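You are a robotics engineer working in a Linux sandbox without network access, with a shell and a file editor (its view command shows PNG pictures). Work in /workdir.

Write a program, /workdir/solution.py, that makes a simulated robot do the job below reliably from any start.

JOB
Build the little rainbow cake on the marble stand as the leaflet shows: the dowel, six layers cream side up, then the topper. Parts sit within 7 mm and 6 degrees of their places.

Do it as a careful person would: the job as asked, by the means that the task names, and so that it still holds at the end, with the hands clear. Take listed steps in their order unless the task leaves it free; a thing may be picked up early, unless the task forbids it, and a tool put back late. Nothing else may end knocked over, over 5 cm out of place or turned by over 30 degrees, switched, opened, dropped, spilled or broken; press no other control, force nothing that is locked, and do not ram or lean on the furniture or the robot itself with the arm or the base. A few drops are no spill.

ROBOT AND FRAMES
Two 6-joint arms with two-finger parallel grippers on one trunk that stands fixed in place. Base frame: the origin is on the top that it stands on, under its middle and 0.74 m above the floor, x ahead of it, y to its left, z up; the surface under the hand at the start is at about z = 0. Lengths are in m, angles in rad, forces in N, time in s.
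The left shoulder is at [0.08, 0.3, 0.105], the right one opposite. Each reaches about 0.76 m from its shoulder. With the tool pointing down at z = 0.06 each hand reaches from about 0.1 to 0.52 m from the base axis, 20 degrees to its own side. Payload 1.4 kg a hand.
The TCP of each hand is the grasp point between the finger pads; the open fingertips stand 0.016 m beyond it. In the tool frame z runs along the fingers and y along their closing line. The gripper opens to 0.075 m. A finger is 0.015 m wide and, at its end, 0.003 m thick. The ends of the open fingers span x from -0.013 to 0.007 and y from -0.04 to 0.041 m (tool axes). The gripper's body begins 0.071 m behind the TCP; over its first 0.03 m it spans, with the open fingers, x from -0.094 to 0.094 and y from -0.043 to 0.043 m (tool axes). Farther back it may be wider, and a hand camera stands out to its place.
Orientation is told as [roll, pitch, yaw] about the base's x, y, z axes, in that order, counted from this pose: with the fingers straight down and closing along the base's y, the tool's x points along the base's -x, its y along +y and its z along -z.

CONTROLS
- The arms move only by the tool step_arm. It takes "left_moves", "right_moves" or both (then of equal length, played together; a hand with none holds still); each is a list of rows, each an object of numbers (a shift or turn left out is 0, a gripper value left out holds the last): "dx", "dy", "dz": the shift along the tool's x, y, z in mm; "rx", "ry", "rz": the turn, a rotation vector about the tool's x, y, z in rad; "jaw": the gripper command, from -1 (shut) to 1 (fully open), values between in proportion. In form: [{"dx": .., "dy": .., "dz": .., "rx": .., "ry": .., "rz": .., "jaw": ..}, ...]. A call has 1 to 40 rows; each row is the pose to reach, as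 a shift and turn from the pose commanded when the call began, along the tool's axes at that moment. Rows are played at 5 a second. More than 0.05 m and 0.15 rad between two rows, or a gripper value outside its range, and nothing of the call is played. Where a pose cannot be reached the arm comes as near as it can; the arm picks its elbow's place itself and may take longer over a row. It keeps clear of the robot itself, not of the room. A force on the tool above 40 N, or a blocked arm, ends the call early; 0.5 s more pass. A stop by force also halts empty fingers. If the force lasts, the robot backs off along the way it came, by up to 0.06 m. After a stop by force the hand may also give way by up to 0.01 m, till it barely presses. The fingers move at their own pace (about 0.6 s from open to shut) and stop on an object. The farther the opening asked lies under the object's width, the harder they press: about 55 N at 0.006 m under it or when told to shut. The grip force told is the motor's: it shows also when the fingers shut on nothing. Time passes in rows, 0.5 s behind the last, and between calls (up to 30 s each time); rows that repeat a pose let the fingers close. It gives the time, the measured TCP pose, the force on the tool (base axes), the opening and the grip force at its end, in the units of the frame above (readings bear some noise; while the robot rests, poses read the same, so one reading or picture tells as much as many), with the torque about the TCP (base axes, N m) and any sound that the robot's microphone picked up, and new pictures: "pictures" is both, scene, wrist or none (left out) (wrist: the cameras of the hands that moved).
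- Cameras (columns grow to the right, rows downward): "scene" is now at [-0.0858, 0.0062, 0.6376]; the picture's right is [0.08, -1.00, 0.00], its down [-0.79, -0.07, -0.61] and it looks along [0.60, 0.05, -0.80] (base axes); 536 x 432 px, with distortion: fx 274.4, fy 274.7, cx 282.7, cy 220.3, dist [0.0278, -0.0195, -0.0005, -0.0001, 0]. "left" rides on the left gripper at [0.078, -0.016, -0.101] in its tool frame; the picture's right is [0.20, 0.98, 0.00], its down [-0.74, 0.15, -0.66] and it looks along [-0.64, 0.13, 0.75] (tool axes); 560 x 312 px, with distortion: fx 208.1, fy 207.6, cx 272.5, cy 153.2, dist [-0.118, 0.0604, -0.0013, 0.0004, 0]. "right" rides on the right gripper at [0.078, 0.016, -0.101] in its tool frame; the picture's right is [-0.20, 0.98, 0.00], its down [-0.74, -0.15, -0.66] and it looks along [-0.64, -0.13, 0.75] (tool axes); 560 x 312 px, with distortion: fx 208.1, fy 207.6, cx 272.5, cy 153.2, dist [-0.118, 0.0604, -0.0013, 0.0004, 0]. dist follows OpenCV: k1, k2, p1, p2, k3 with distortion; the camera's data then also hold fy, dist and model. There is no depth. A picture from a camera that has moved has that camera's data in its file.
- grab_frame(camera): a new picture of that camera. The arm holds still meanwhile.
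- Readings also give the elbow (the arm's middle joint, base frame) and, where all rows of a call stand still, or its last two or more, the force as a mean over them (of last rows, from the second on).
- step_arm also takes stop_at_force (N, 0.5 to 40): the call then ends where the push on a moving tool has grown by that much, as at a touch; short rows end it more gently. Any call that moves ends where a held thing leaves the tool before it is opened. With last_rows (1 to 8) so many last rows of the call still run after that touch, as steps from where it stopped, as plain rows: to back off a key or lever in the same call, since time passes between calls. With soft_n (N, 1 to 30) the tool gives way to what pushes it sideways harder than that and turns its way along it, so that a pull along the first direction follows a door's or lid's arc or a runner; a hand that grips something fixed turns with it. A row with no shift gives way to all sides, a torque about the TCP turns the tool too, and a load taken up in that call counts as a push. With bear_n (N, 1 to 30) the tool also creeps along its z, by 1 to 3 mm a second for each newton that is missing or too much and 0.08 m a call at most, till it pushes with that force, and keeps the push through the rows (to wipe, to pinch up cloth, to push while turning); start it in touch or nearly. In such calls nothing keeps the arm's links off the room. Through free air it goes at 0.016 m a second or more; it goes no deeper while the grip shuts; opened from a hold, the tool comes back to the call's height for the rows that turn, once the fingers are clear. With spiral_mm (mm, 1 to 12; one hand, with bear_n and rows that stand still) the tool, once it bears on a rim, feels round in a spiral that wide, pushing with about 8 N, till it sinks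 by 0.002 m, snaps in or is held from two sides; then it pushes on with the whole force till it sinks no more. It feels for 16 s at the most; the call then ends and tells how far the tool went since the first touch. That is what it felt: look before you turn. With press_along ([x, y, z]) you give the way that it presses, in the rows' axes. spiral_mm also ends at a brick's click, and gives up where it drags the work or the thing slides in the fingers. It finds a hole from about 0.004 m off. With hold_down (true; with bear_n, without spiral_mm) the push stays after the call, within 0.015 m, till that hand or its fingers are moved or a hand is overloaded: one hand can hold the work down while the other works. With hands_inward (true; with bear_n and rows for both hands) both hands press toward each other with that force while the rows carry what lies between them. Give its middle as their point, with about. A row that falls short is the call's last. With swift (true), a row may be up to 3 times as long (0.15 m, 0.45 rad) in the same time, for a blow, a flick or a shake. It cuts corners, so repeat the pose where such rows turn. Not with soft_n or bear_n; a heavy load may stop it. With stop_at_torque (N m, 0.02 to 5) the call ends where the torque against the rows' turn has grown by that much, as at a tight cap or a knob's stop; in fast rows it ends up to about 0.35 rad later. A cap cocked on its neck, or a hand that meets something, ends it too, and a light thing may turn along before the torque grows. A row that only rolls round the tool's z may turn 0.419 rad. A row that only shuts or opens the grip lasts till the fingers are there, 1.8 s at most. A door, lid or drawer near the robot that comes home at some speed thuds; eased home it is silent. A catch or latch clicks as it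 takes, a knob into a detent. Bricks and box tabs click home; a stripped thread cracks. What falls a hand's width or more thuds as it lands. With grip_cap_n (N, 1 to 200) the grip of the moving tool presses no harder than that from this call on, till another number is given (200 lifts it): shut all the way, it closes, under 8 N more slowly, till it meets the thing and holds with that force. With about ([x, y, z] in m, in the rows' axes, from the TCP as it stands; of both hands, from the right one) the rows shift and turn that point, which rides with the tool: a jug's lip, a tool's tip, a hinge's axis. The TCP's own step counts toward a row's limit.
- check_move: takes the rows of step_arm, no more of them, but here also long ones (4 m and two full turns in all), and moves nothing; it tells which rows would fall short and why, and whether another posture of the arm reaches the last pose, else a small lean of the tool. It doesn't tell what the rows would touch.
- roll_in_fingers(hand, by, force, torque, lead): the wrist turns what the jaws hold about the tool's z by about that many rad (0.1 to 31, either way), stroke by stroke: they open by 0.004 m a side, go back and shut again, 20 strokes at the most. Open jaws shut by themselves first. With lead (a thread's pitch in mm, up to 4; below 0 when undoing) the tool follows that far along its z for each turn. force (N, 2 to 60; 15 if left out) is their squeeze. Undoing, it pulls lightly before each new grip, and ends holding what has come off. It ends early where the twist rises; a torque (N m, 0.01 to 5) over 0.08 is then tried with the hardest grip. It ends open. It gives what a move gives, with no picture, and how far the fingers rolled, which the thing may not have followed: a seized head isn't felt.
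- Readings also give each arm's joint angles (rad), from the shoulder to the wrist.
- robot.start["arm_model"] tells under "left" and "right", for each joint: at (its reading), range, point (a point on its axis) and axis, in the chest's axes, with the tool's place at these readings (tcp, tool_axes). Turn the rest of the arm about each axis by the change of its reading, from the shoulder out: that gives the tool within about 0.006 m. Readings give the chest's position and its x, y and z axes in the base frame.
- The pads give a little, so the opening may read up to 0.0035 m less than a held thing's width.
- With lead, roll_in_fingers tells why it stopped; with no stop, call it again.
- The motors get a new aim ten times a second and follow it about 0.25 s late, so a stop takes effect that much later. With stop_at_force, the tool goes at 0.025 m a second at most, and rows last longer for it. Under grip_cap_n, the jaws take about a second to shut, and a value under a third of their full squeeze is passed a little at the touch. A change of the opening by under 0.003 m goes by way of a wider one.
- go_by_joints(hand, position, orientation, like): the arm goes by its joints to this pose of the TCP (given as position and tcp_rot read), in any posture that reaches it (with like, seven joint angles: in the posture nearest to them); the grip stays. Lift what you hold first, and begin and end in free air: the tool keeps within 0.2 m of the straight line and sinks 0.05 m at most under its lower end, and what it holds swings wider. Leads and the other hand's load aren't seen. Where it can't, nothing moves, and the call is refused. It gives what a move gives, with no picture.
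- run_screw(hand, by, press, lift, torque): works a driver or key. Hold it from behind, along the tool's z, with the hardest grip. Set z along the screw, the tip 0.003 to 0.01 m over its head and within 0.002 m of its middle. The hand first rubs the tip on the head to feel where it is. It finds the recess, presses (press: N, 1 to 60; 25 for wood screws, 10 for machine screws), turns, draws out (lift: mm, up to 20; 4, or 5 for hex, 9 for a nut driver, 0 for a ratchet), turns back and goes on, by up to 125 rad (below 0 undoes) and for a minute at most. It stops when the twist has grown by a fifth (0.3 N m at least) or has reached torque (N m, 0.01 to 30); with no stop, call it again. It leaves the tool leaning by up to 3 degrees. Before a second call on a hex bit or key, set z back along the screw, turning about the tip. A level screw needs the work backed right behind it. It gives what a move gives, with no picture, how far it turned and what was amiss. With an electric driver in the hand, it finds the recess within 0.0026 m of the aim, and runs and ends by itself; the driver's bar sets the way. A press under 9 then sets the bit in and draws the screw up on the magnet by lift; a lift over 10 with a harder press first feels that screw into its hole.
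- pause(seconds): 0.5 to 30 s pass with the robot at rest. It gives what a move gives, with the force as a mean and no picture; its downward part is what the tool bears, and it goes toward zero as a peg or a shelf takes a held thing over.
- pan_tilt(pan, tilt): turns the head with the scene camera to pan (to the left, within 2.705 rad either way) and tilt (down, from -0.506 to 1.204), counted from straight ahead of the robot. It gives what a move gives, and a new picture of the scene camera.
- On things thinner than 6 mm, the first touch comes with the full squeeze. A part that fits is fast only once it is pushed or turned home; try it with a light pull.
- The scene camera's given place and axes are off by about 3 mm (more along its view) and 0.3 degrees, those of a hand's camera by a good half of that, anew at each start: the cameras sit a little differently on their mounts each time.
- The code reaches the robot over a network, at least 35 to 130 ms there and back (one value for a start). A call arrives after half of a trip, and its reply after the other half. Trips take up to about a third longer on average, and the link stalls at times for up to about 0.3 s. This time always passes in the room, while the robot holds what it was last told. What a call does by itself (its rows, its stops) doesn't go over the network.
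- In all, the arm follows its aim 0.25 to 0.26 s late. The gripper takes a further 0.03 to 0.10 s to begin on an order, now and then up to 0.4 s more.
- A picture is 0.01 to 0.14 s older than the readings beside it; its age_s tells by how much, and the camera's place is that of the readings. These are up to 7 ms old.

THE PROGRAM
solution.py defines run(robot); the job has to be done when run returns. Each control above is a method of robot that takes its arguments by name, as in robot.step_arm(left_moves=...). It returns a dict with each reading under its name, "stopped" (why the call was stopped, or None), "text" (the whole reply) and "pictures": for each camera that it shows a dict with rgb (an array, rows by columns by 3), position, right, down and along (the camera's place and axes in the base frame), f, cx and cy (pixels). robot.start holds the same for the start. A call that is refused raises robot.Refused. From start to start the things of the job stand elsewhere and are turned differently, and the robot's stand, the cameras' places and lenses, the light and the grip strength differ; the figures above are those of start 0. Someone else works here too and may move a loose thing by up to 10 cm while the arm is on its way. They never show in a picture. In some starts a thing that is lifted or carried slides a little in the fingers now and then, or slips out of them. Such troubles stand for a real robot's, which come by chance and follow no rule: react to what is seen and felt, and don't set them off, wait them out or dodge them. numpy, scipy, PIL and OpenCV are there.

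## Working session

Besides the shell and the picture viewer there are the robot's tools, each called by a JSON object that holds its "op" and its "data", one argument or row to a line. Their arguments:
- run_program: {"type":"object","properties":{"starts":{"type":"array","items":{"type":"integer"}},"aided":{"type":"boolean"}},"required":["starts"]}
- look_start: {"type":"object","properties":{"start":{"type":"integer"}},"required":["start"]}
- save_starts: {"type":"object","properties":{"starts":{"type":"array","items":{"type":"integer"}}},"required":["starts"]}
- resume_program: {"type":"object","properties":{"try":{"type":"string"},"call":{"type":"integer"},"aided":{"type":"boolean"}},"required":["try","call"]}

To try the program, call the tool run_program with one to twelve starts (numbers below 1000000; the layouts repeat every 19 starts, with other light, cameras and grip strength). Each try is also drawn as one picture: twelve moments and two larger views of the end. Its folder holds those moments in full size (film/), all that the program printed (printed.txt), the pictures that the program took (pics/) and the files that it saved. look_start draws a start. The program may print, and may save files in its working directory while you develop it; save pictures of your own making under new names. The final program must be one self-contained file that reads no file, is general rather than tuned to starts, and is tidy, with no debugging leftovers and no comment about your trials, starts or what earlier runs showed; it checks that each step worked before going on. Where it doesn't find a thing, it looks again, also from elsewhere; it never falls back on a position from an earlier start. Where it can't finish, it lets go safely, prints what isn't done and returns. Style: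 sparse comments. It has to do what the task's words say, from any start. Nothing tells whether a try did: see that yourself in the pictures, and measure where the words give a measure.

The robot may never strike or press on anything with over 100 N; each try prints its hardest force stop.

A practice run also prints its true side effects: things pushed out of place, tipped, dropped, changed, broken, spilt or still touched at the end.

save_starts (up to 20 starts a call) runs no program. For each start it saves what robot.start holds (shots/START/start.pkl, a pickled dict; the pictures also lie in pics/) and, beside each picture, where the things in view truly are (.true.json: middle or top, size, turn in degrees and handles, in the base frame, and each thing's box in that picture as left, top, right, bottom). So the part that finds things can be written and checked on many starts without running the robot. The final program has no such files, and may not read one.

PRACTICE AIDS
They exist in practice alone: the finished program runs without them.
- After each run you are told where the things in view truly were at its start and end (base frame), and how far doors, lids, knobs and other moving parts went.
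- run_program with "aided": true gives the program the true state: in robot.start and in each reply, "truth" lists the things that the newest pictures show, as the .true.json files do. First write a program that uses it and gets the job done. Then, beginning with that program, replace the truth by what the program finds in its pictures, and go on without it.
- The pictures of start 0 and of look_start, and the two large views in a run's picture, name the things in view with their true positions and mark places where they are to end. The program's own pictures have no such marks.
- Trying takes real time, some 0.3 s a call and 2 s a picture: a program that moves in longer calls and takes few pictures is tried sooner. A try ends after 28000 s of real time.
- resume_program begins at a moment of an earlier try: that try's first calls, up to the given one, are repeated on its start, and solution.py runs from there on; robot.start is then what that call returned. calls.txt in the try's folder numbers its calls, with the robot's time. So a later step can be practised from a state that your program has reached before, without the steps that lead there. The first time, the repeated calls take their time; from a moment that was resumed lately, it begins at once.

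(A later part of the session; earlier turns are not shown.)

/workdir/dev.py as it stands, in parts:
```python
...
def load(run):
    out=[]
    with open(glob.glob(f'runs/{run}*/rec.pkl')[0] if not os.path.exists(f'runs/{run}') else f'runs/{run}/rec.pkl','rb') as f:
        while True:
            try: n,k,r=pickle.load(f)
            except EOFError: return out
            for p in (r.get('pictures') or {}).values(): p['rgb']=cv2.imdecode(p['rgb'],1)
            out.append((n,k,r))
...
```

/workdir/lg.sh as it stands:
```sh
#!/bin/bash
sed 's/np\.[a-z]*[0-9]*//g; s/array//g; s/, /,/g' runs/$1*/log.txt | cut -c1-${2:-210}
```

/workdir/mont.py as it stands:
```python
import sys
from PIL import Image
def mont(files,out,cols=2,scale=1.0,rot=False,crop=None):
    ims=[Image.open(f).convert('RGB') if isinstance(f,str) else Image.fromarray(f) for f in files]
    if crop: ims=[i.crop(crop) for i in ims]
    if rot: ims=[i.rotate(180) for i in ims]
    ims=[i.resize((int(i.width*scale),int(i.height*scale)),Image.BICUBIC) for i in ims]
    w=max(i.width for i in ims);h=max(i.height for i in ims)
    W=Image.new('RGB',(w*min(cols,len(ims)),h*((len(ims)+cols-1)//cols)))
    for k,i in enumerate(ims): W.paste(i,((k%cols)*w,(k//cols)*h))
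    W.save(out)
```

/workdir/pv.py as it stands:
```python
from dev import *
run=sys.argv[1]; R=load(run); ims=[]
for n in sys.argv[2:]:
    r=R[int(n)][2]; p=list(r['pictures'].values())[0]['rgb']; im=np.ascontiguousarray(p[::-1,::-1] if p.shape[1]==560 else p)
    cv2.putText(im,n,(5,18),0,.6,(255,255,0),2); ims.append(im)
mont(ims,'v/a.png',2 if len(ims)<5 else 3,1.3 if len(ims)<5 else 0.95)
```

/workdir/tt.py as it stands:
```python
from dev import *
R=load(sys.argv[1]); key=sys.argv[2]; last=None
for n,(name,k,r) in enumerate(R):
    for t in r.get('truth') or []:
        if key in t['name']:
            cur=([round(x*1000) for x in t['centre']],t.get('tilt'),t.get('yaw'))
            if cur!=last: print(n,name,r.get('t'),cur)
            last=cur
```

{"op": "run_program", "data": {
  "starts": [26,27,28,29,31,32,33,34,36,37],
  "aided": true
}}

```text
start 26: the program ran to its end; ended at 645 s after 249 calls; force stops 0; side effects: none; picture: runs/025_start26/film.png
truly, at the start (base frame, m): marble cake stand middle [0.336, 0.055, 0.025], turned -89.0 degrees; cake dowel middle [0.448, -0.114, 0.074], turned -89.0 degrees; purple sponge layer middle [0.232, 0.302, 0.016], turned -38.0 degrees; blue sponge layer middle [0.37, 0.203, 0.016], turned 86.0 degrees; green sponge layer middle [0.458, 0.381, 0.016], turned -64.0 degrees; yellow sponge layer middle [0.208, -0.097, 0.016], turned 104.0 degrees; orange sponge layer middle [0.202, 0.13, 0.016], turned 102.0 degrees; red sponge layer middle [0.504, 0.027, 0.014], turned -103.0 degrees; rainbow topper middle [0.39, -0.093, 0.039], turned 131.0 degrees; pink sponge layer middle [0.349, -0.215, 0.016], turned -89.0 degrees; dowel rest middle [0.448, -0.144, 0.023], turned -89.0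 degrees; brown sponge layer middle [0.254, -0.216, 0.016], turned -89.0 degrees; rainbow cake leaflet middle [0.615, 0.345, 0.133], turned -90.0 degrees; grey backdrop board middle [0.336, 0.055, 0.004], turned -89.0 degrees; tea towel middle [0.285, 0.547, 0.022], its own corners [[0.403, 0.566, 0.001], [0.276, 0.62, 0.001], [0.218, 0.479, 0.001], [0.244, 0.437, 0.001]], 22% lying open
truly, at the end (base frame, m): marble cake stand middle [0.336, 0.055, 0.025], turned -89.0 degrees; purple sponge layer middle [0.335, 0.055, 0.05], turned -115.0 degrees; blue sponge layer middle [0.335, 0.055, 0.066], turned 64.0 degrees; green sponge layer middle [0.335, 0.055, 0.082], turned -114.0 degrees; yellow sponge layer middle [0.335, 0.054, 0.098], turned 125.0 degrees; orange sponge layer middle [0.337, 0.055, 0.114], turned 83.0 degrees; red sponge layer middle [0.337, 0.055, 0.13], turned -100.0 degrees; rainbow topper middle [0.503, 0.397, 0.026], turned 171.0 degrees; tea towel middle [0.285, 0.547, 0.022], its own corners [[0.403, 0.566, 0.001], [0.276, 0.62, 0.001], [0.218, 0.479, 0.001], [0.244, 0.437, 0.001]], 22% lying open; brown sponge layer middle [0.254, -0.216, 0.016], turned -89.0 degrees; pink sponge layer middle [0.349, -0.215, 0.016], turned -89.0 degrees; dowel rest middle [0.449, -0.144, 0.023], turned -90.0 degrees; grey backdrop board middle [0.336, 0.055, 0.004], turned -89.0 degrees
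topper: stopped in row 9 (left hand): the held thing left the tool; the commanded pose is now the measured one
topper: it is nowhere to be seen
topper: it is nowhere to be seen
topper: it is nowhere to be seen
topper: it is not where it was
.py", line 2069, in run
    Baker(robot).build()
    ~~~~~~~~~~~~~~~~~~^^
  File "solution.py", line 2046, in build
    while ready and self.placed < len(self.parts) and self.add(self.parts[self.placed]):
                                                      ~~~~~~~~^^^^^^^^^^^^^^^^^^^^^^^^^
  File "solution.py", line 2027, in add
    trouble_hook(self)
    ~~~~~~~~~~~~^^^^^^
  File "solution.py", line 2131, in trouble_hook
    if _TROUBLES[0] >= _MAXT: raise RuntimeError('too many troubles')
                              ^^^^^^^^^^^^^^^^^^^^^^^^^^^^^^^^^^^^^^^
RuntimeError: too many troubles

start 27: the program ran to its end; ended at 438 s after 216 calls; force stops 0; side effects: none; picture: runs/025_start27/film.png
truly, at the start (base frame, m): marble cake stand middle [0.395, -0.053, 0.025], turned 173.0 degrees; cake dowel middle [0.451, -0.205, 0.074], turned -89.0 degrees; purple sponge layer middle [0.364, 0.126, 0.017], turned 31.0 degrees; blue sponge layer middle [0.613, -0.24, 0.008], turned -142.0 degrees; green sponge layer middle [0.418, 0.262, 0.017], turned -83.0 degrees; yellow sponge layer middle [0.443, -0.354, 0.016], turned 54.0 degrees; orange sponge layer middle [0.212, 0.173, 0.017], turned 153.0 degrees; red sponge layer middle [0.182, -0.033, 0.016], turned 171.0 degrees; rainbow topper middle [0.313, -0.211, 0.039], turned -53.0 degrees; pink sponge layer middle [0.352, -0.306, 0.016], turned -89.0 degrees; dowel rest middle [0.451, -0.235, 0.023], turned -89.0 degrees; brown sponge layer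 middle [0.257, -0.308, 0.016], turned -89.0 degrees; tea towel middle [0.285, 0.447, 0.021], its own corners [[0.403, 0.466, 0.001], [0.276, 0.52, 0.001], [0.217, 0.379, 0.001], [0.244, 0.337, 0.0]], 22% lying open; rainbow cake leaflet middle [0.624, 0.236, 0.133], turned -90.0 degrees; grey backdrop board middle [0.338, -0.036, 0.004], turned -89.0 degrees
truly, at the end (base frame, m): marble cake stand middle [0.395, -0.053, 0.025], turned 173.0 degrees; cake dowel middle [0.396, -0.053, 0.078], turned -63.0 degrees; purple sponge layer middle [0.395, -0.052, 0.05], turned 9.0 degrees; blue sponge layer middle [0.395, -0.052, 0.066], turned -153.0 degrees; green sponge layer middle [0.395, -0.052, 0.082], turned -127.0 degrees; yellow sponge layer middle [0.396, -0.053, 0.098], turned 91.0 degrees; orange sponge layer middle [0.397, -0.054, 0.114], turned 119.0 degrees; red sponge layer middle [0.396, -0.053, 0.13], turned -164.0 degrees; rainbow topper middle [0.396, -0.053, 0.148], turned -57.0 degrees; tea towel middle [0.283, 0.445, 0.02], its own corners [[0.403, 0.466, 0.001], [0.276, 0.52, 0.001], [0.216, 0.379, 0.001], [0.244, 0.337, 0.0]], 22% lying open; brown sponge layer middle [0.257, -0.308, 0.016], turned -89.0 degrees; pink sponge layer middle [0.352, -0.306, 0.016], turned -89.0 degrees; dowel rest middle [0.451, -0.235, 0.023], turned -89.0 degrees; rainbow cake leaflet middle [0.624, 0.236, 0.133], turned -90.0 degrees; grey backdrop board middle [0.338, -0.036, 0.004], turned -89.0 degrees
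blue: it is not where it was
The cake is built.

start 28: the program ran to its end; ended at 531 s after 251 calls; force stops 0; side effects: none; picture: runs/025_start28/film.png
truly, at the start (base frame, m): marble cake stand middle [0.284, -0.048, 0.025], turned 15.0 degrees; cake dowel middle [0.442, -0.243, 0.074], turned -90.0 degrees; purple sponge layer middle [0.24, 0.23, 0.016], turned -178.0 degrees; blue sponge layer middle [0.156, -0.229, 0.013], turned -161.0 degrees; green sponge layer middle [0.354, 0.23, 0.016], turned 51.0 degrees; yellow sponge layer middle [0.328, -0.242, 0.016], turned 116.0 degrees; orange sponge layer middle [0.222, 0.128, 0.016], turned 158.0 degrees; red sponge layer middle [0.462, -0.031, 0.016], turned -97.0 degrees; rainbow topper middle [0.54, -0.098, 0.023], turned -58.0 degrees; dowel rest middle [0.442, -0.272, 0.023], turned -91.0 degrees; pink sponge layer middle [0.341, -0.341, 0.016], turned -91.0 degrees; brown sponge layer middle [0.246, -0.341, 0.016], turned -91.0 degrees; tea towel middle [0.286, 0.447, 0.022], its own corners [[0.403, 0.466, 0.001], [0.276, 0.52, 0.001], [0.218, 0.379, 0.001], [0.245, 0.336, 0.001]], 22% lying open; rainbow cake leaflet middle [0.634, 0.254, 0.133], turned -90.0 degrees; grey backdrop board middle [0.333, -0.071, 0.004], turned -91.0 degrees
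truly, at the end (base frame, m): marble cake stand middle [0.284, -0.048, 0.025], turned 15.0 degrees; purple sponge layer middle [0.283, -0.047, 0.05], turned 99.0 degrees; blue sponge layer middle [0.283, -0.047, 0.066], turned -90.0 degrees; green sponge layer middle [0.283, -0.047, 0.082], turned -7.0 degrees; yellow sponge layer middle [0.283, -0.046, 0.098], turned 149.0 degrees; orange sponge layer middle [0.283, -0.046, 0.114], turned -172.0 degrees; red sponge layer middle [0.282, -0.046, 0.13], turned -108.0 degrees; rainbow topper middle [0.284, -0.046, 0.147], turned -57.0 degrees; tea towel middle [0.286, 0.447, 0.022], its own corners [[0.403, 0.466, 0.001], [0.276, 0.52, 0.001], [0.218, 0.379, 0.001], [0.245, 0.336, 0.001]], 22% lying open; brown sponge layer middle [0.246, -0.341, 0.016], turned -91.0 degrees; pink sponge layer middle [0.341, -0.341, 0.016], turned -91.0 degrees; dowel rest middle [0.442, -0.272, 0.023], turned -91.0 degrees; grey backdrop board middle [0.333, -0.071, 0.004], turned -91.0 degrees; rainbow cake leaflet middle [0.634, 0.254, 0.133], turned -90.0 degrees
blue: it is not where it was
blue: a move fell short
blue: a move fell short
The cake is built.

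start 29: the program ran to its end; ended at 424 s after 204 calls; force stops 0; side effects: none; picture: runs/025_start29/film.png
truly, at the start (base frame, m): marble cake stand middle [0.187, -0.119, 0.025], turned -1.0 degrees; cake dowel middle [0.451, -0.15, 0.074], turned -90.0 degrees; purple sponge layer middle [0.225, 0.287, 0.017], turned -164.0 degrees; blue sponge layer middle [0.323, -0.126, 0.016], turned 89.0 degrees; green sponge layer middle [0.444, 0.172, 0.017], turned -32.0 degrees; yellow sponge layer middle [0.466, 0.004, 0.016], turned 91.0 degrees; orange sponge layer middle [0.206, 0.071, 0.016], turned -71.0 degrees; red sponge layer middle [0.351, 0.034, 0.016], turned 103.0 degrees; rainbow topper middle [0.516, -0.129, 0.023], turned -151.0 degrees; pink sponge layer middle [0.351, -0.25, 0.016], turned -90.0 degrees; dowel rest middle [0.451, -0.18, 0.023], turned -90.0 degrees; brown sponge layer middle [0.256, -0.25, 0.016], turned -90.0 degrees; rainbow cake leaflet middle [0.628, 0.247, 0.133], turned -89.0 degrees; tea towel middle [0.285, 0.497, 0.021], its own corners [[0.403, 0.516, 0.001], [0.276, 0.57, 0.001], [0.217, 0.429, 0.001], [0.245, 0.386, 0.0]], 22% lying open; grey backdrop board middle [0.341, 0.02, 0.004], turned -90.0 degrees
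truly, at the end (base frame, m): marble cake stand middle [0.187, -0.119, 0.025], turned -1.0 degrees; purple sponge layer middle [0.187, -0.119, 0.05], turned 143.0 degrees; blue sponge layer middle [0.187, -0.119, 0.066], turned 92.0 degrees; green sponge layer middle [0.186, -0.12, 0.082], turned -89.0 degrees; yellow sponge layer middle [0.187, -0.121, 0.098], turned 55.0 degrees; orange sponge layer middle [0.186, -0.121, 0.114], turned -98.0 degrees; red sponge layer middle [0.187, -0.122, 0.13], turned 69.0 degrees; rainbow topper middle [0.187, -0.122, 0.147], turned -113.0 degrees; tea towel middle [0.285, 0.497, 0.021], its own corners [[0.403, 0.516, 0.001], [0.276, 0.57, 0.001], [0.217, 0.429, 0.001], [0.245, 0.386, 0.0]], 22% lying open; brown sponge layer middle [0.256, -0.25, 0.016], turned -90.0 degrees; pink sponge layer middle [0.351, -0.25, 0.016], turned -90.0 degrees; dowel rest middle [0.451, -0.181, 0.023], turned -90.0 degrees; rainbow cake leaflet middle [0.628, 0.247, 0.133], turned -89.0 degrees; grey backdrop board middle [0.341, 0.02, 0.004], turned -90.0 degrees
The cake is built.

start 31: the program ran to its end; ended at 464 s after 220 calls; force stops 0; side effects: none; picture: runs/025_start31/film.png
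truly, at the start (base frame, m): marble cake stand middle [0.369, -0.033, 0.025], turned 170.0 degrees; cake dowel middle [0.401, -0.2, 0.074], turned -90.0 degrees; purple sponge layer middle [0.169, 0.108, 0.017], turned 4.0 degrees; blue sponge layer middle [0.278, -0.172, 0.016], turned 37.0 degrees; green sponge layer middle [0.415, 0.125, 0.017], turned 67.0 degrees; yellow sponge layer middle [0.144, -0.061, 0.016], turned 173.0 degrees; orange sponge layer middle [0.311, 0.233, 0.017], turned 67.0 degrees; red sponge layer middle [0.189, 0.202, 0.017], turned 84.0 degrees; rainbow topper middle [0.486, -0.2, 0.023], turned 34.0 degrees; dowel rest middle [0.401, -0.23, 0.023], turned -90.0 degrees; pink sponge layer middle [0.301, -0.3, 0.016], turned -90.0 degrees; rainbow cake leaflet middle [0.577, 0.233, 0.133], turned -92.0 degrees; brown sponge layer middle [0.206, -0.3, 0.016], turned -90.0 degrees; tea towel middle [0.235, 0.447, 0.021], its own corners [[0.353, 0.466, 0.001], [0.226, 0.52, 0.001], [0.168, 0.379, 0.001], [0.195, 0.336, 0.0]], 22% lying open; grey backdrop board middle [0.291, -0.03, 0.004], turned -90.0 degrees
truly, at the end (base frame, m): marble cake stand middle [0.369, -0.033, 0.025], turned 170.0 degrees; cake dowel middle [0.368, -0.032, 0.078], turned -77.0 degrees; purple sponge layer middle [0.369, -0.034, 0.05], turned -34.0 degrees; blue sponge layer middle [0.368, -0.033, 0.066], turned 57.0 degrees; green sponge layer middle [0.368, -0.033, 0.082], turned 41.0 degrees; yellow sponge layer middle [0.368, -0.032, 0.098], turned 162.0 degrees; orange sponge layer middle [0.367, -0.031, 0.114], turned 16.0 degrees; red sponge layer middle [0.367, -0.032, 0.13], turned 47.0 degrees; rainbow topper middle [0.367, -0.032, 0.148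], turned -127.0 degrees; tea towel middle [0.233, 0.446, 0.021], its own corners [[0.353, 0.466, 0.001], [0.226, 0.52, 0.001], [0.167, 0.379, 0.001], [0.195, 0.336, 0.0]], 22% lying open; pink sponge layer middle [0.301, -0.3, 0.016], turned -90.0 degrees; brown sponge layer middle [0.206, -0.3, 0.016], turned -90.0 degrees; dowel rest middle [0.401, -0.23, 0.023], turned -90.0 degrees; rainbow cake leaflet middle [0.577, 0.233, 0.133], turned -92.0 degrees; grey backdrop board middle [0.291, -0.03, 0.004], turned -90.0 degrees
red: it is not where it was
The cake is built.

start 32: the program ran to its end; ended at 377 s after 185 calls; force stops 0; side effects: none; picture: runs/025_start32/film.png
truly, at the start (base frame, m): marble cake stand middle [0.351, -0.038, 0.025], turned -84.0 degrees; cake dowel middle [0.401, -0.2, 0.074], turned -90.0 degrees; purple sponge layer middle [0.192, 0.226, 0.017], turned 136.0 degrees; blue sponge layer middle [0.517, -0.209, 0.008], turned -87.0 degrees; green sponge layer middle [0.387, 0.142, 0.017], turned -2.0 degrees; yellow sponge layer middle [0.159, -0.202, 0.016], turned -132.0 degrees; orange sponge layer middle [0.183, -0.072, 0.016], turned 79.0 degrees; red sponge layer middle [0.228, 0.107, 0.017], turned 179.0 degrees; rainbow topper middle [0.313, -0.171, 0.039], turned 30.0 degrees; dowel rest middle [0.401, -0.23, 0.023], turned -90.0 degrees; pink sponge layer middle [0.301, -0.3, 0.016], turned -90.0 degrees; rainbow cake leaflet middle [0.573, 0.216, 0.133], turned -87.0 degrees; brown sponge layer middle [0.206, -0.3, 0.016], turned -90.0 degrees; tea towel middle [0.235, 0.447, 0.021], its own corners [[0.353, 0.466, 0.001], [0.226, 0.52, 0.001], [0.167, 0.379, 0.001], [0.195, 0.336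, 0.0]], 22% lying open; grey backdrop board middle [0.291, -0.03, 0.004], turned -90.0 degrees
truly, at the end (base frame, m): marble cake stand middle [0.351, -0.038, 0.025], turned -84.0 degrees; purple sponge layer middle [0.351, -0.038, 0.05], turned 104.0 degrees; blue sponge layer middle [0.351, -0.038, 0.066], turned -52.0 degrees; green sponge layer middle [0.351, -0.037, 0.082], turned -32.0 degrees; yellow sponge layer middle [0.351, -0.039, 0.098], turned -110.0 degrees; orange sponge layer middle [0.351, -0.039, 0.114], turned 93.0 degrees; red sponge layer middle [0.351, -0.039, 0.13], turned 159.0 degrees; rainbow topper middle [0.351, -0.039, 0.148], turned 51.0 degrees; tea towel middle [0.233, 0.446, 0.02], its own corners [[0.353, 0.466, 0.001], [0.226, 0.52, 0.001], [0.166, 0.379, 0.001], [0.195, 0.336, 0.0]], 22% lying open; pink sponge layer middle [0.301, -0.3, 0.016], turned -90.0 degrees; brown sponge layer middle [0.206, -0.3, 0.016], turned -90.0 degrees; dowel rest middle [0.401, -0.23, 0.023], turned -90.0 degrees; rainbow cake leaflet middle [0.573, 0.216, 0.133], turned -87.0 degrees; grey backdrop board middle [0.291, -0.03, 0.004], turned -90.0 degrees
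The cake is built.

start 33: the program ran to its end; ended at 313 s after 137 calls; force stops 0; side effects: none; picture: runs/025_start33/film.png
truly, at the start (base frame, m): marble cake stand middle [0.246, -0.05, 0.025], turned -27.0 degrees; cake dowel middle [0.441, -0.201, 0.074], turned -89.0 degrees; purple sponge layer middle [0.4, 0.24, 0.017], turned 124.0 degrees; blue sponge layer middle [0.455, -0.357, 0.016], turned -79.0 degrees; green sponge layer middle [0.436, 0.039, 0.016], turned 124.0 degrees; yellow sponge layer middle [0.149, -0.231, 0.013], turned 10.0 degrees; orange sponge layer middle [0.555, -0.04, 0.008], turned 21.0 degrees; red sponge layer middle [0.217, 0.157, 0.017], turned -107.0 degrees; rainbow topper middle [0.549, -0.213, 0.02], turned -76.0 degrees; pink sponge layer middle [0.342, -0.302, 0.016], turned -89.0 degrees; dowel rest middle [0.441, -0.231, 0.023], turned -89.0 degrees; brown sponge layer middle [0.247, -0.303, 0.016], turned -89.0 degrees; tea towel middle [0.285, 0.447, 0.021], its own corners [[0.403, 0.466, 0.001], [0.276, 0.52, 0.001], [0.218, 0.379, 0.001], [0.245, 0.336, 0.0]], 22% lying open; rainbow cake leaflet middle [0.618, 0.231, 0.133], turned -91.0 degrees; grey backdrop board middle [0.329, -0.032, 0.004], turned -89.0 degrees
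truly, at the end (base frame, m): marble cake stand middle [0.246, -0.05, 0.025], turned -27.0 degrees; purple sponge layer middle [0.246, -0.05, 0.05], turned 53.0 degrees; blue sponge layer middle [0.246, -0.05, 0.066], turned -33.0 degrees; yellow sponge layer middle [0.149, -0.231, 0.013], turned 10.0 degrees; orange sponge layer middle [0.555, -0.04, 0.008], turned 21.0 degrees; rainbow topper middle [0.549, -0.213, 0.02], turned -76.0 degrees; brown sponge layer middle [0.247, -0.303, 0.016], turned -89.0 degrees; pink sponge layer middle [0.342, -0.302, 0.016], turned -89.0 degrees; grey backdrop board middle [0.329, -0.032, 0.004], turned -89.0 degrees; dowel rest middle [0.441, -0.231, 0.023], turned -89.0 degrees
yellow: a move fell short
yellow: refused: it found no way there; nothing moved
yellow: refused: it found no way there; nothing moved
yellow: a move fell short
yellow: a move fell short
.py", line 2069, in run
    Baker(robot).build()
    ~~~~~~~~~~~~~~~~~~^^
  File "solution.py", line 2046, in build
    while ready and self.placed < len(self.parts) and self.add(self.parts[self.placed]):
                                                      ~~~~~~~~^^^^^^^^^^^^^^^^^^^^^^^^^
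  File "solution.py", line 2027, in add
    trouble_hook(self)
    ~~~~~~~~~~~~^^^^^^
  File "solution.py", line 2131, in trouble_hook
    if _TROUBLES[0] >= _MAXT: raise RuntimeError('too many troubles')
                              ^^^^^^^^^^^^^^^^^^^^^^^^^^^^^^^^^^^^^^^
RuntimeError: too many troubles

start 34: the program ran to its end; ended at 372 s after 185 calls; force stops 0; side effects: none; picture: runs/025_start34/film.png
truly, at the start (base frame, m): marble cake stand middle [0.406, -0.059, 0.025], turned 102.0 degrees; cake dowel middle [0.451, -0.2, 0.074], turned -90.0 degrees; purple sponge layer middle [0.281, 0.23, 0.017], turned -40.0 degrees; blue sponge layer middle [0.176, -0.116, 0.015], turned -160.0 degrees; green sponge layer middle [0.416, 0.24, 0.017], turned -90.0 degrees; yellow sponge layer middle [0.195, 0.008, 0.016], turned 166.0 degrees; orange sponge layer middle [0.25, 0.09, 0.017], turned -176.0 degrees; red sponge layer middle [0.353, 0.136, 0.017], turned -78.0 degrees; rainbow topper middle [0.452, -0.313, 0.031], turned 68.0 degrees; pink sponge layer middle [0.351, -0.3, 0.016], turned -90.0 degrees; dowel rest middle [0.451, -0.23, 0.023], turned -90.0 degrees; brown sponge layer middle [0.256, -0.3, 0.016], turned -90.0 degrees; tea towel middle [0.285, 0.447, 0.021], its own corners [[0.403, 0.466, 0.001], [0.276, 0.52, 0.001], [0.218, 0.379, 0.001], [0.245, 0.336, 0.0]], 22% lying open; rainbow cake leaflet middle [0.627, 0.21, 0.133], turned -91.0 degrees; grey backdrop board middle [0.341, -0.03, 0.004], turned -90.0 degrees
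truly, at the end (base frame, m): marble cake stand middle [0.406, -0.059, 0.025], turned 102.0 degrees; purple sponge layer middle [0.406, -0.059, 0.05], turned -100.0 degrees; blue sponge layer middle [0.406, -0.059, 0.066], turned -108.0 degrees; green sponge layer middle [0.406, -0.059, 0.082], turned -137.0 degrees; yellow sponge layer middle [0.406, -0.058, 0.098], turned 128.0 degrees; orange sponge layer middle [0.406, -0.057, 0.114], turned 175.0 degrees; red sponge layer middle [0.406, -0.056, 0.13], turned -105.0 degrees; rainbow topper middle [0.406, -0.057, 0.148], turned -169.0 degrees; tea towel middle [0.283, 0.446, 0.02], its own corners [[0.403, 0.466, 0.001], [0.276, 0.52, 0.001], [0.216, 0.379, 0.001], [0.245, 0.336, 0.0]], 22% lying open; brown sponge layer middle [0.256, -0.3, 0.016], turned -90.0 degrees; pink sponge layer middle [0.351, -0.3, 0.016], turned -90.0 degrees; dowel rest middle [0.45, -0.221, 0.023], turned -91.0 degrees; rainbow cake leaflet middle [0.627, 0.21, 0.133], turned -91.0 degrees; grey backdrop board middle [0.341, -0.03, 0.004], turned -90.0 degrees
The cake is built.

start 36: the program ran to its end; ended at 407 s after 207 calls; force stops 0; side effects: none; picture: runs/025_start36/film.png
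truly, at the start (base frame, m): marble cake stand middle [0.361, -0.051, 0.025], turned 72.0 degrees; cake dowel middle [0.443, -0.214, 0.074], turned -90.0 degrees; purple sponge layer middle [0.168, -0.004, 0.015], turned 169.0 degrees; blue sponge layer middle [0.264, -0.222, 0.016], turned -62.0 degrees; green sponge layer middle [0.433, 0.213, 0.016], turned 33.0 degrees; yellow sponge layer middle [0.185, -0.123, 0.016], turned 117.0 degrees; orange sponge layer middle [0.236, 0.182, 0.016], turned -31.0 degrees; red sponge layer middle [0.333, 0.139, 0.016], turned -130.0 degrees; rainbow topper middle [0.496, -0.132, 0.027], turned 100.0 degrees; dowel rest middle [0.443, -0.244, 0.023], turned -90.0 degrees; pink sponge layer middle [0.343, -0.315, 0.016], turned -90.0 degrees; brown sponge layer middle [0.248, -0.315, 0.016], turned -90.0 degrees; rainbow cake leaflet middle [0.611, 0.264, 0.133], turned -90.0 degrees; tea towel middle [0.286, 0.447, 0.022], its own corners [[0.403, 0.466, 0.001], [0.276, 0.52, 0.001], [0.218, 0.379, 0.001], [0.244, 0.337, 0.001]], 22% lying open; grey backdrop board middle [0.332, -0.045, 0.004], turned -90.0 degrees
truly, at the end (base frame, m): marble cake stand middle [0.361, -0.051, 0.025], turned 72.0 degrees; purple sponge layer middle [0.36, -0.052, 0.05], turned 105.0 degrees; blue sponge layer middle [0.36, -0.052, 0.066], turned -15.0 degrees; green sponge layer middle [0.36, -0.051, 0.082], turned -2.0 degrees; yellow sponge layer middle [0.359, -0.051, 0.098], turned 133.0 degrees; orange sponge layer middle [0.358, -0.05, 0.114], turned -72.0 degrees; red sponge layer middle [0.358, -0.05, 0.13], turned -152.0 degrees; rainbow topper middle [0.359, -0.049, 0.147], turned 51.0 degrees; tea towel middle [0.286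, 0.447, 0.022], its own corners [[0.403, 0.466, 0.001], [0.276, 0.52, 0.001], [0.218, 0.379, 0.001], [0.244, 0.337, 0.001]], 22% lying open; brown sponge layer middle [0.248, -0.315, 0.016], turned -90.0 degrees; pink sponge layer middle [0.343, -0.315, 0.016], turned -90.0 degrees; dowel rest middle [0.443, -0.244, 0.023], turned -90.0 degrees; rainbow cake leaflet middle [0.611, 0.264, 0.133], turned -90.0 degrees; grey backdrop board middle [0.332, -0.045, 0.004], turned -90.0 degrees
The cake is built.

start 37: the program ran to its end; ended at 477 s after 227 calls; force stops 0; side effects: none; picture: runs/025_start37/film.png
truly, at the start (base frame, m): marble cake stand middle [0.353, -0.023, 0.025], turned 158.0 degrees; cake dowel middle [0.451, -0.2, 0.074], turned -90.0 degrees; purple sponge layer middle [0.319, 0.27, 0.017], turned -54.0 degrees; blue sponge layer middle [0.159, -0.079, 0.013], turned 174.0 degrees; green sponge layer middle [0.411, 0.276, 0.017], turned -103.0 degrees; yellow sponge layer middle [0.328, -0.202, 0.016], turned 177.0 degrees; orange sponge layer middle [0.363, 0.161, 0.017], turned -52.0 degrees; red sponge layer middle [0.469, 0.151, 0.017], turned -153.0 degrees; rainbow topper middle [0.198, -0.207, 0.039], turned 23.0 degrees; pink sponge layer middle [0.351, -0.3, 0.016], turned -90.0 degrees; dowel rest middle [0.451, -0.23, 0.023], turned -90.0 degrees; brown sponge layer middle [0.256, -0.3, 0.016], turned -90.0 degrees; tea towel middle [0.285, 0.447, 0.021], its own corners [[0.403, 0.466, 0.001], [0.276, 0.52, 0.001], [0.218, 0.379, 0.001], [0.245, 0.336, 0.0]], 22% lying open; rainbow cake leaflet middle [0.619, 0.204, 0.133], turned -90.0 degrees; grey backdrop board middle [0.341, -0.03, 0.004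], turned -90.0 degrees
truly, at the end (base frame, m): marble cake stand middle [0.353, -0.023, 0.025], turned 158.0 degrees; cake dowel middle [0.354, -0.024, 0.078], turned -86.0 degrees; purple sponge layer middle [0.353, -0.023, 0.05], turned -139.0 degrees; blue sponge layer middle [0.353, -0.023, 0.066], turned -91.0 degrees; green sponge layer middle [0.354, -0.024, 0.082], turned -152.0 degrees; yellow sponge layer middle [0.353, -0.024, 0.098], turned 178.0 degrees; orange sponge layer middle [0.353, -0.024, 0.114], turned -70.0 degrees; red sponge layer middle [0.353, -0.024, 0.13], turned 177.0 degrees; rainbow topper middle [0.354, -0.025, 0.148], turned 66.0 degrees; tea towel middle [0.283, 0.446, 0.02], its own corners [[0.403, 0.466, 0.001], [0.276, 0.521, 0.001], [0.217, 0.379, 0.001], [0.245, 0.336, 0.0]], 22% lying open; brown sponge layer middle [0.256, -0.3, 0.016], turned -90.0 degrees; pink sponge layer middle [0.351, -0.3, 0.016], turned -90.0 degrees; dowel rest middle [0.452, -0.23, 0.023], turned -90.0 degrees; rainbow cake leaflet middle [0.619, 0.204, 0.133], turned -90.0 degrees; grey backdrop board middle [0.341, -0.03, 0.004], turned -90.0 degrees
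dowel: the fingers do not get round it
The cake is built.
```

```bash
cd /workdir; tail -qn1 runs/025*/log.txt | tr '\n' ';'; echo; ./lg.sh 025_start33 250 | sed -n '/choose yellow/,$p' | grep -v "^ \|CHECK\|stock" | head -50; echo == 28;  ./lg.sh 025_start28 250 | grep -B4 TROUBLE | grep -v "CHECK\|stock"
```

```text
[249 644s] real 1387 cpu 216;[216 438s] real 1604 cpu 61;[251 531s] real 1207 cpu 74;[204 424s] real 1074 cpu 55;[220 464s] real 1359 cpu 70;[185 377s] real 1180 cpu 52;[137 313s] real 1351 cpu 61;[185 372s] real 1100 cpu 50;[207 407s] real 963 cpu 57;[227 477s] real 1435 cpu 63;
[98 197s] choose yellow left 1.23 lean 0.47 width [75.0,56.0] q [ 1.4436  0.8833  0.9695  0.8782  1.4843 -0.5929]
[101 204s] spot ([152.5,-230.5,8.2],[-158.9,7.5,987.3],(0.86)) was [156.2,-226.8,1.8] ('TRUE',[149,-231,13],10,10.0)
[101 204s] choose yellow left 0.4 lean 0.47 width [75.0,56.0] q [ 1.4375  0.8537  1.0034  0.8391  1.4501 -0.562 ]
[102 206s] NOTE step_arm None ["left hand out of reach,approached as far as the arm can: row 1 (row 1: the arm would meet the robot's body; short by 0.004 m and 0.035 rad)"]
[104 208s] TROUBLE yellow a move fell short ('TRUE',[149,-231,13],10,10.0)
[107 218s] search yellow ([154.3,-224.4,7.4],[-216.8,-58.7,974.4]) ('TRUE',[149,-231,13],10,10.0)
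[107 218s] choose yellow left 2.04 lean 0.58 width [75.0,56.0] q [ 1.4494  0.7566  1.1864  0.6786  1.5176 -0.4416]
[107 218s] way left 31 lack 2.9
[109 229s] spot ([156.2,-230.9,7.4],[-163.8,11.4,986.4],(0.85)) was [154.3,-224.4,7.4] ('TRUE',[149,-231,13],10,10.0)
[109 229s] choose yellow left 1.41 lean 0.47 width [75.0,56.0] q [ 1.4337  0.845   1.0146  0.825   1.4552 -0.5603]
[110 230s] NOTE step_arm None ["left hand out of reach,approached as far as the arm can: row 1 (row 1: the arm would meet the robot's body; short by 0.011 m and 0.035 rad)"]
[111 230s] REFUSED go_by_joints it found no way there; nothing moved
[111 230s] TROUBLE yellow refused: it found no way there; nothing moved ('TRUE',[149,-231,13],10,10.0)
[111 230s] way left 30 lack 3.7
[113 240s] search yellow ([154.4,-224.5,7.2],[-209.5,-53.1,976.4]) ('TRUE',[149,-231,13],10,10.0)
[113 240s] choose yellow left 3.38 lean 0.58 width [75.0,56.0] q [ 1.4416  0.7517  1.1908  0.6745  1.5017 -0.4533]
[113 240s] way left 30 lack 0.6
[115 251s] spot ([154.9,-230.4,5.0],[-153.9,7.5,988.1],(0.86)) was [154.4,-224.5,7.2] ('TRUE',[149,-231,13],10,10.0)
[115 251s] choose yellow left 2.44 lean 0.58 width [75.0,56.0] q [ 1.3707  0.9967  0.7215  1.1438  1.1896 -1.1324]
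[117 255s] spot ([152.1,-228.8,4.3],[-156.5,-9.5,987.6],(0.85)) was [154.0,-230.1,4.9] ('TRUE',[149,-231,13],10,10.0)
[117 255s] choose yellow left 1.81 lean 0.58 width [75.0,56.0] q [ 1.376   1.0084  0.6976  1.1648  1.1983 -1.1212]
[118 258s] NOTE step_arm None ['left hand out of reach,approached as far as the arm can: row 9 (row 9: the arm would meet the other arm; short by 0.01 m and 0.035 rad)']
[119 258s] REFUSED go_by_joints it found no way there; nothing moved
[119 258s] TROUBLE yellow refused: it found no way there; nothing moved ('TRUE',[149,-231,13],10,10.0)
[123 269s] search yellow ([154.3,-224.4,7.2],[-209.8,-56.1,976.1]) ('TRUE',[149,-231,13],10,10.0)
[123 269s] choose yellow left 3.15 lean 0.58 width [75.0,56.0] q [ 1.4417  0.7534  1.1885  0.6751  1.5061 -0.4474]
[123 269s] way left 30 lack 0.7
[125 280s] spot ([152.1,-230.1,5.0],[-159.9,1.7,987.1],(0.85)) was [154.3,-224.4,7.2] ('TRUE',[149,-231,13],10,10.0)
[125 280s] choose yellow left 2.41 lean 0.47 width [75.0,56.0] q [ 1.4358  0.8488  1.0083  0.8325  1.4533 -0.5592]
[126 283s] NOTE step_arm None ["left hand out of reach,approached as far as the arm can: row 5 (row 5: the arm would meet the robot's body; short by 0.006 m and 0.017 rad)"]
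[128 285s] TROUBLE yellow a move fell short ('TRUE',[149,-231,13],10,10.0)
[130 293s] search yellow ([154.3,-224.3,7.3],[-213.3,-64.2,974.9]) ('TRUE',[149,-231,13],10,10.0)
[130 293s] choose yellow left 4.0 lean 0.58 width [75.0,56.0] q [ 1.4436  0.7607  1.1731  0.6901  1.5118 -0.4468]
[130 293s] way left 31 lack 0.6
[132 305s] spot ([152.4,-230.1,5.2],[-158.1,0.3,987.4],(0.86)) was [154.3,-224.3,7.3] ('TRUE',[149,-231,13],10,10.0)
[132 305s] choose yellow left 2.92 lean 0.58 width [75.0,56.0] q [ 1.376   1.0011  0.7137  1.1496  1.1963 -1.124 ]
[134 308s] spot ([152.5,-230.5,6.4],[-158.1,0.6,987.4],(0.84)) was [152.4,-230.0,5.2] ('TRUE',[149,-231,13],10,10.0)
[134 308s] choose yellow left 2.24 lean 0.58 width [75.0,56.0] q [ 1.3758  1.0031  0.7061  1.1545  1.1964 -1.1226]
[135 312s] NOTE step_arm None ['left hand out of reach,approached as far as the arm can: row 9 (row 9: the arm would meet the other arm; short by 0.011 m and 0.035 rad)']
[137 313s] TROUBLE yellow a move fell short ('TRUE',[149,-231,13],10,10.0)
[137 313s] Traceback (most recent call last):
sol.Trouble: a move fell short

During handling of the above exception,another exception occurred:

Traceback (most recent call last):
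RuntimeError: too many troubles

[137 313s] real 1351 cpu 61
== 28
[63 124s] choose blue left 0.12 lean 0.79 width [75.0,56.0] q [0.1324 0.4384 1.764  0.4307 1.552  0.0356]
[65 128s]    guesses [(-30,[573.6,0.0,819.2]),(-57,[-573.6,-0.0,-819.2]),(-106,[496.7,286.8,819.2])]
[65 128s] spot None was [511.1,237.1,-0.8] ('TRUE',[156,-229,13],11,-161.0)
[65 128s] TROUBLE blue it is not where it was ('TRUE',[156,-229,13],11,-161.0)
--
[68 135s] choose blue left 0.95 lean 0.68 width [75.0,56.0] q [ 1.4002  0.6415  1.4413  0.4424  1.5651 -0.2707]
[70 144s] spot ([161.4,-231.9,5.4],[-165.9,14.1,986.0],(0.9)) was [159.9,-231.5,9.4] ('TRUE',[156,-229,13],11,-161.0)
[70 144s] choose blue left 0.24 lean 0.68 width [75.0,56.0] q [ 1.4257  0.6105  1.548   0.2972  1.7044 -0.0637]
[71 149s] NOTE step_arm None ["left hand out of reach,approached as far as the arm can: row 13 (row 13: the arm would meet the robot's body; short by 0.011 m and 0.035 rad)"]
[73 150s] TROUBLE blue a move fell short ('TRUE',[156,-229,13],11,-161.0)
--
[77 163s] choose blue left 1.27 lean 0.58 width [75.0,56.0] q [ 1.3869  0.7741  1.1585  0.7574  1.4738 -0.5115]
[79 173s] spot ([160.5,-230.3,7.1],[-170.5,15.9,985.2],(0.9)) was [159.9,-231.5,9.5] ('TRUE',[156,-229,13],11,-161.0)
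[79 173s] choose blue left 0.65 lean 0.47 width [75.0,56.0] q [ 1.3969  0.8293  1.0534  0.8635  1.5061 -0.5342]
[80 176s] NOTE step_arm None ['left hand out of reach,approached as far as the arm can: row 9 (row 9: the arm would meet the other arm; short by 0.013 m and 0.052 rad)']
[82 178s] TROUBLE blue a move fell short ('TRUE',[156,-229,13],11,-161.0)
```

```bash
cd /workdir && ./lg.sh 025_start28 200 | grep "new place" | sed -n 8,14p; echo == 26; ./lg.sh 025_start26 220 | sed -n '/choose topper/,$p' | grep -v "^ \|CHECK\|stock\|guess None" | head -48; python3 tt.py 025_start26 topper | head -20
```

```text
[3 4s] new place of pink [347.0,-348.2,8.1]
[42 82s] new place of blue [511.1,237.1,-0.8]
[68 135s] new place of blue [161.8,-233.2,5.1]
== 26
[165 320s] choose topper left 1.29 lean 0.79 width [75.0,49.0] q [0.9704 0.5334 1.6181 0.3526 2.0272 0.5334]
[168 328s]    guesses [(313,[0.0,0.0,1000.0]),(313,[0.0,-0.0,1000.0]),(280,[0.0,0.0,1000.0])]
[168 328s] spot ([386.7,-93.1,8.6],[85.3,23.5,996.1],(0.87)) was [389.6,-88.5,8.0] ('TRUE',[390,-93,39],0,131.0)
[168 328s] choose topper left 0.56 lean 0.79 width [75.0,49.0] q [0.9649 0.5247 1.6356 0.314  1.9812 0.4673]
[170 337s]       topper 273 [-0.0,-0.0,0.0] 0.9
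[170 337s]    pin 7.2 0.0 0.0 17.0
[170 337s] at grasp [392.6,-91.9,7.4] [-1.4,-4.4,1000.0] 0.9 off [-3.8,1.1,1.2] lag [0.3,-6.7,-5.2,-0.9,-1.1,0.7] ('TRUE',[390,-93,39],0,131.0)
[172 343s]       topper 322 [-0.0,-0.0,0.0] 0.91
[172 343s]    pin 9.4 0.0 -0.5 15.5
[172 343s] at grasp [392.0,-91.9,8.1] [-0.7,-4.1,1000.0] 0.91 off [1.1,0.4,0.3] lag [0.2,0.2,-5.9,0.6,0.7,-0.6] ('TRUE',[390,-93,39],0,131.0)
[173 345s] opening 48.5 ('TRUE',[390,-93,39],0,131.0)
[174 347s] seat cost 0.34 layover inf
[174 347s] viewpoint right 439 [0.6,0.19,0.3,-0.5,0.18] room 37.7 cos -0.5
[177 360s] NOTE step_arm stopped in row 9 (left hand): the held thing left the tool; the commanded pose is now the measured one ['heard: thud','stopped in row 9 (left hand): the held thing left the tool; the commanded po
[179 361s] TROUBLE topper stopped in row 9 (left hand): the held thing left the tool; the commanded pose is now the measured one ('TRUE',[503,397,26],55,171.0)
[182 368s] search topper None ('TRUE',[503,397,26],55,171.0)
[183 374s] search topper None ('TRUE',[503,397,26],55,171.0)
[184 382s] search topper None ('TRUE',[503,397,26],55,171.0)
[186 391s] search topper None ('TRUE',[503,397,26],55,171.0)
[188 398s] search topper None ('TRUE',[503,397,26],55,171.0)
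[190 404s] search topper None ('TRUE',[503,397,26],55,171.0)
[192 411s] search topper None ('TRUE',[503,397,26],55,171.0)
[194 418s] search topper None ('TRUE',[503,397,26],55,171.0)
[196 424s] search topper None ('TRUE',[503,397,26],55,171.0)
[196 424s] TROUBLE topper it is nowhere to be seen ('TRUE',[503,397,26],55,171.0)
[199 436s] search topper None ('TRUE',[503,397,26],55,171.0)
[200 443s] search topper None ('TRUE',[503,397,26],55,171.0)
[201 451s] search topper None ('TRUE',[503,397,26],55,171.0)
[203 460s] search topper None ('TRUE',[503,397,26],55,171.0)
[205 467s] search topper None ('TRUE',[503,397,26],55,171.0)
[207 473s] search topper None ('TRUE',[503,397,26],55,171.0)
[209 481s] search topper None ('TRUE',[503,397,26],55,171.0)
[211 487s] search topper None ('TRUE',[503,397,26],55,171.0)
[213 494s] search topper None ('TRUE',[503,397,26],55,171.0)
[213 494s] TROUBLE topper it is nowhere to be seen ('TRUE',[503,397,26],55,171.0)
[216 505s] search topper None ('TRUE',[503,397,26],55,171.0)
[217 512s] search topper None ('TRUE',[503,397,26],55,171.0)
[218 520s] search topper None ('TRUE',[503,397,26],55,171.0)
[220 529s] search topper None ('TRUE',[503,397,26],55,171.0)
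[222 536s] search topper None ('TRUE',[503,397,26],55,171.0)
[224 542s] search topper None ('TRUE',[503,397,26],55,171.0)
[226 550s] search topper None ('TRUE',[503,397,26],55,171.0)
[228 557s] search topper None ('TRUE',[503,397,26],55,171.0)
[230 564s] search topper None ('TRUE',[503,397,26],55,171.0)
[230 564s] TROUBLE topper it is nowhere to be seen ('TRUE',[503,397,26],55,171.0)
[233 576s] search topper None ('TRUE',[503,397,26],55,171.0)
[234 583s] search topper None ('TRUE',[503,397,26],55,171.0)
[235 591s] search topper None ('TRUE',[503,397,26],55,171.0)
0 start 0.0 ([390, -93, 39], 0, 131.0)
174 step_arm 346.6 ([390, -95, 59], 0, 131.0)
175 step_arm 353.3 ([291, 413, 189], 16, 175.0)
177 step_arm 359.5 ([503, 397, 26], 55, 171.0)
```

```bash
cd /workdir && python3 - <<'E'
from dev import *
R=load('025_start26')
for n in range(173,181):
    name,k,r=R[n]; m=[a for a in k if a.endswith('moves')]
    print(n,name,m,m and len(k[m[0]]),round(r['t'],1),r.get('left_position'),r.get('left_opening'),r.get('right_position'))
E
./lg.sh 025_start26 200 | sed -n '/^\[235/,$p' | grep -v "stock\|^ " | head -20; python3 pv.py 025_start26 182 184 186 190
```

```text
173 step_arm ['left_moves'] 2 344.6 [0.3895, -0.0875, 0.0397] 0.0485 [0.2853, -0.4124, 0.1875]
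174 step_arm ['left_moves'] 7 346.6 [0.3901, -0.0887, 0.0602] 0.0485 [0.2852, -0.4122, 0.1874]
175 step_arm ['left_moves'] 25 353.3 [0.2905, 0.4096, 0.1896] 0.0485 [0.2848, -0.4122, 0.187]
176 step_arm ['right_moves'] 16 357.1 [0.2903, 0.4094, 0.1892] 0.0485 [0.4014, -0.0392, 0.1662]
177 step_arm ['left_moves'] 14 359.5 [0.3611, 0.2469, 0.1857] 0.0002 [0.4022, -0.0394, 0.1668]
178 go_by_joints [] [] 360.3 [0.3599, 0.247, 0.1851] 0.0002 [0.4022, -0.0394, 0.1668]
179 go_by_joints [] [] 361.0 [0.3599, 0.2469, 0.185] 0.0002 [0.4025, -0.0397, 0.1668]
180 step_arm ['right_moves'] 15 364.6 [0.3598, 0.2468, 0.1849] 0.0002 [0.2896, -0.4098, 0.1891]
[235 591s] topper guess None
[235 591s] search topper None ('TRUE',[503,397,26],55,171.0)
[237 600s] topper guess None
[237 600s] search topper None ('TRUE',[503,397,26],55,171.0)
[239 607s] topper guess None
[239 607s] search topper None ('TRUE',[503,397,26],55,171.0)
[241 613s] topper guess None
[241 613s] search topper None ('TRUE',[503,397,26],55,171.0)
[243 621s] topper guess None
[243 621s] search topper None ('TRUE',[503,397,26],55,171.0)
[245 628s] topper guess None
[245 628s] search topper None ('TRUE',[503,397,26],55,171.0)
[247 635s] topper guess ([232.9,677.1,2.1],96)
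[247 635s] search topper ([233.8,685.4,0.3],[347.3,-601.6,719.3]) ('TRUE',[503,397,26],55,171.0)
[247 635s] choose topper left 3.0 lean 0.79 width [75.0,49.0] q [-1.0483  0.3843  1.7755  0.8332  1.4489 -1.9165]
[249 644s]    guesses [(-95,[214.6,-800.8,-559.2]),(-97,[414.5,-718.0,-559.2]),(-109,[586.2,-586.2,-559.2])]
[249 644s] spot None was [233.8,685.4,0.3] ('TRUE',[503,397,26],55,171.0)
[249 644s] TROUBLE topper it is not where it was ('TRUE',[503,397,26],55,171.0)
[249 644s] CHECKPOINT
[249 644s] Traceback (most recent call last):
```

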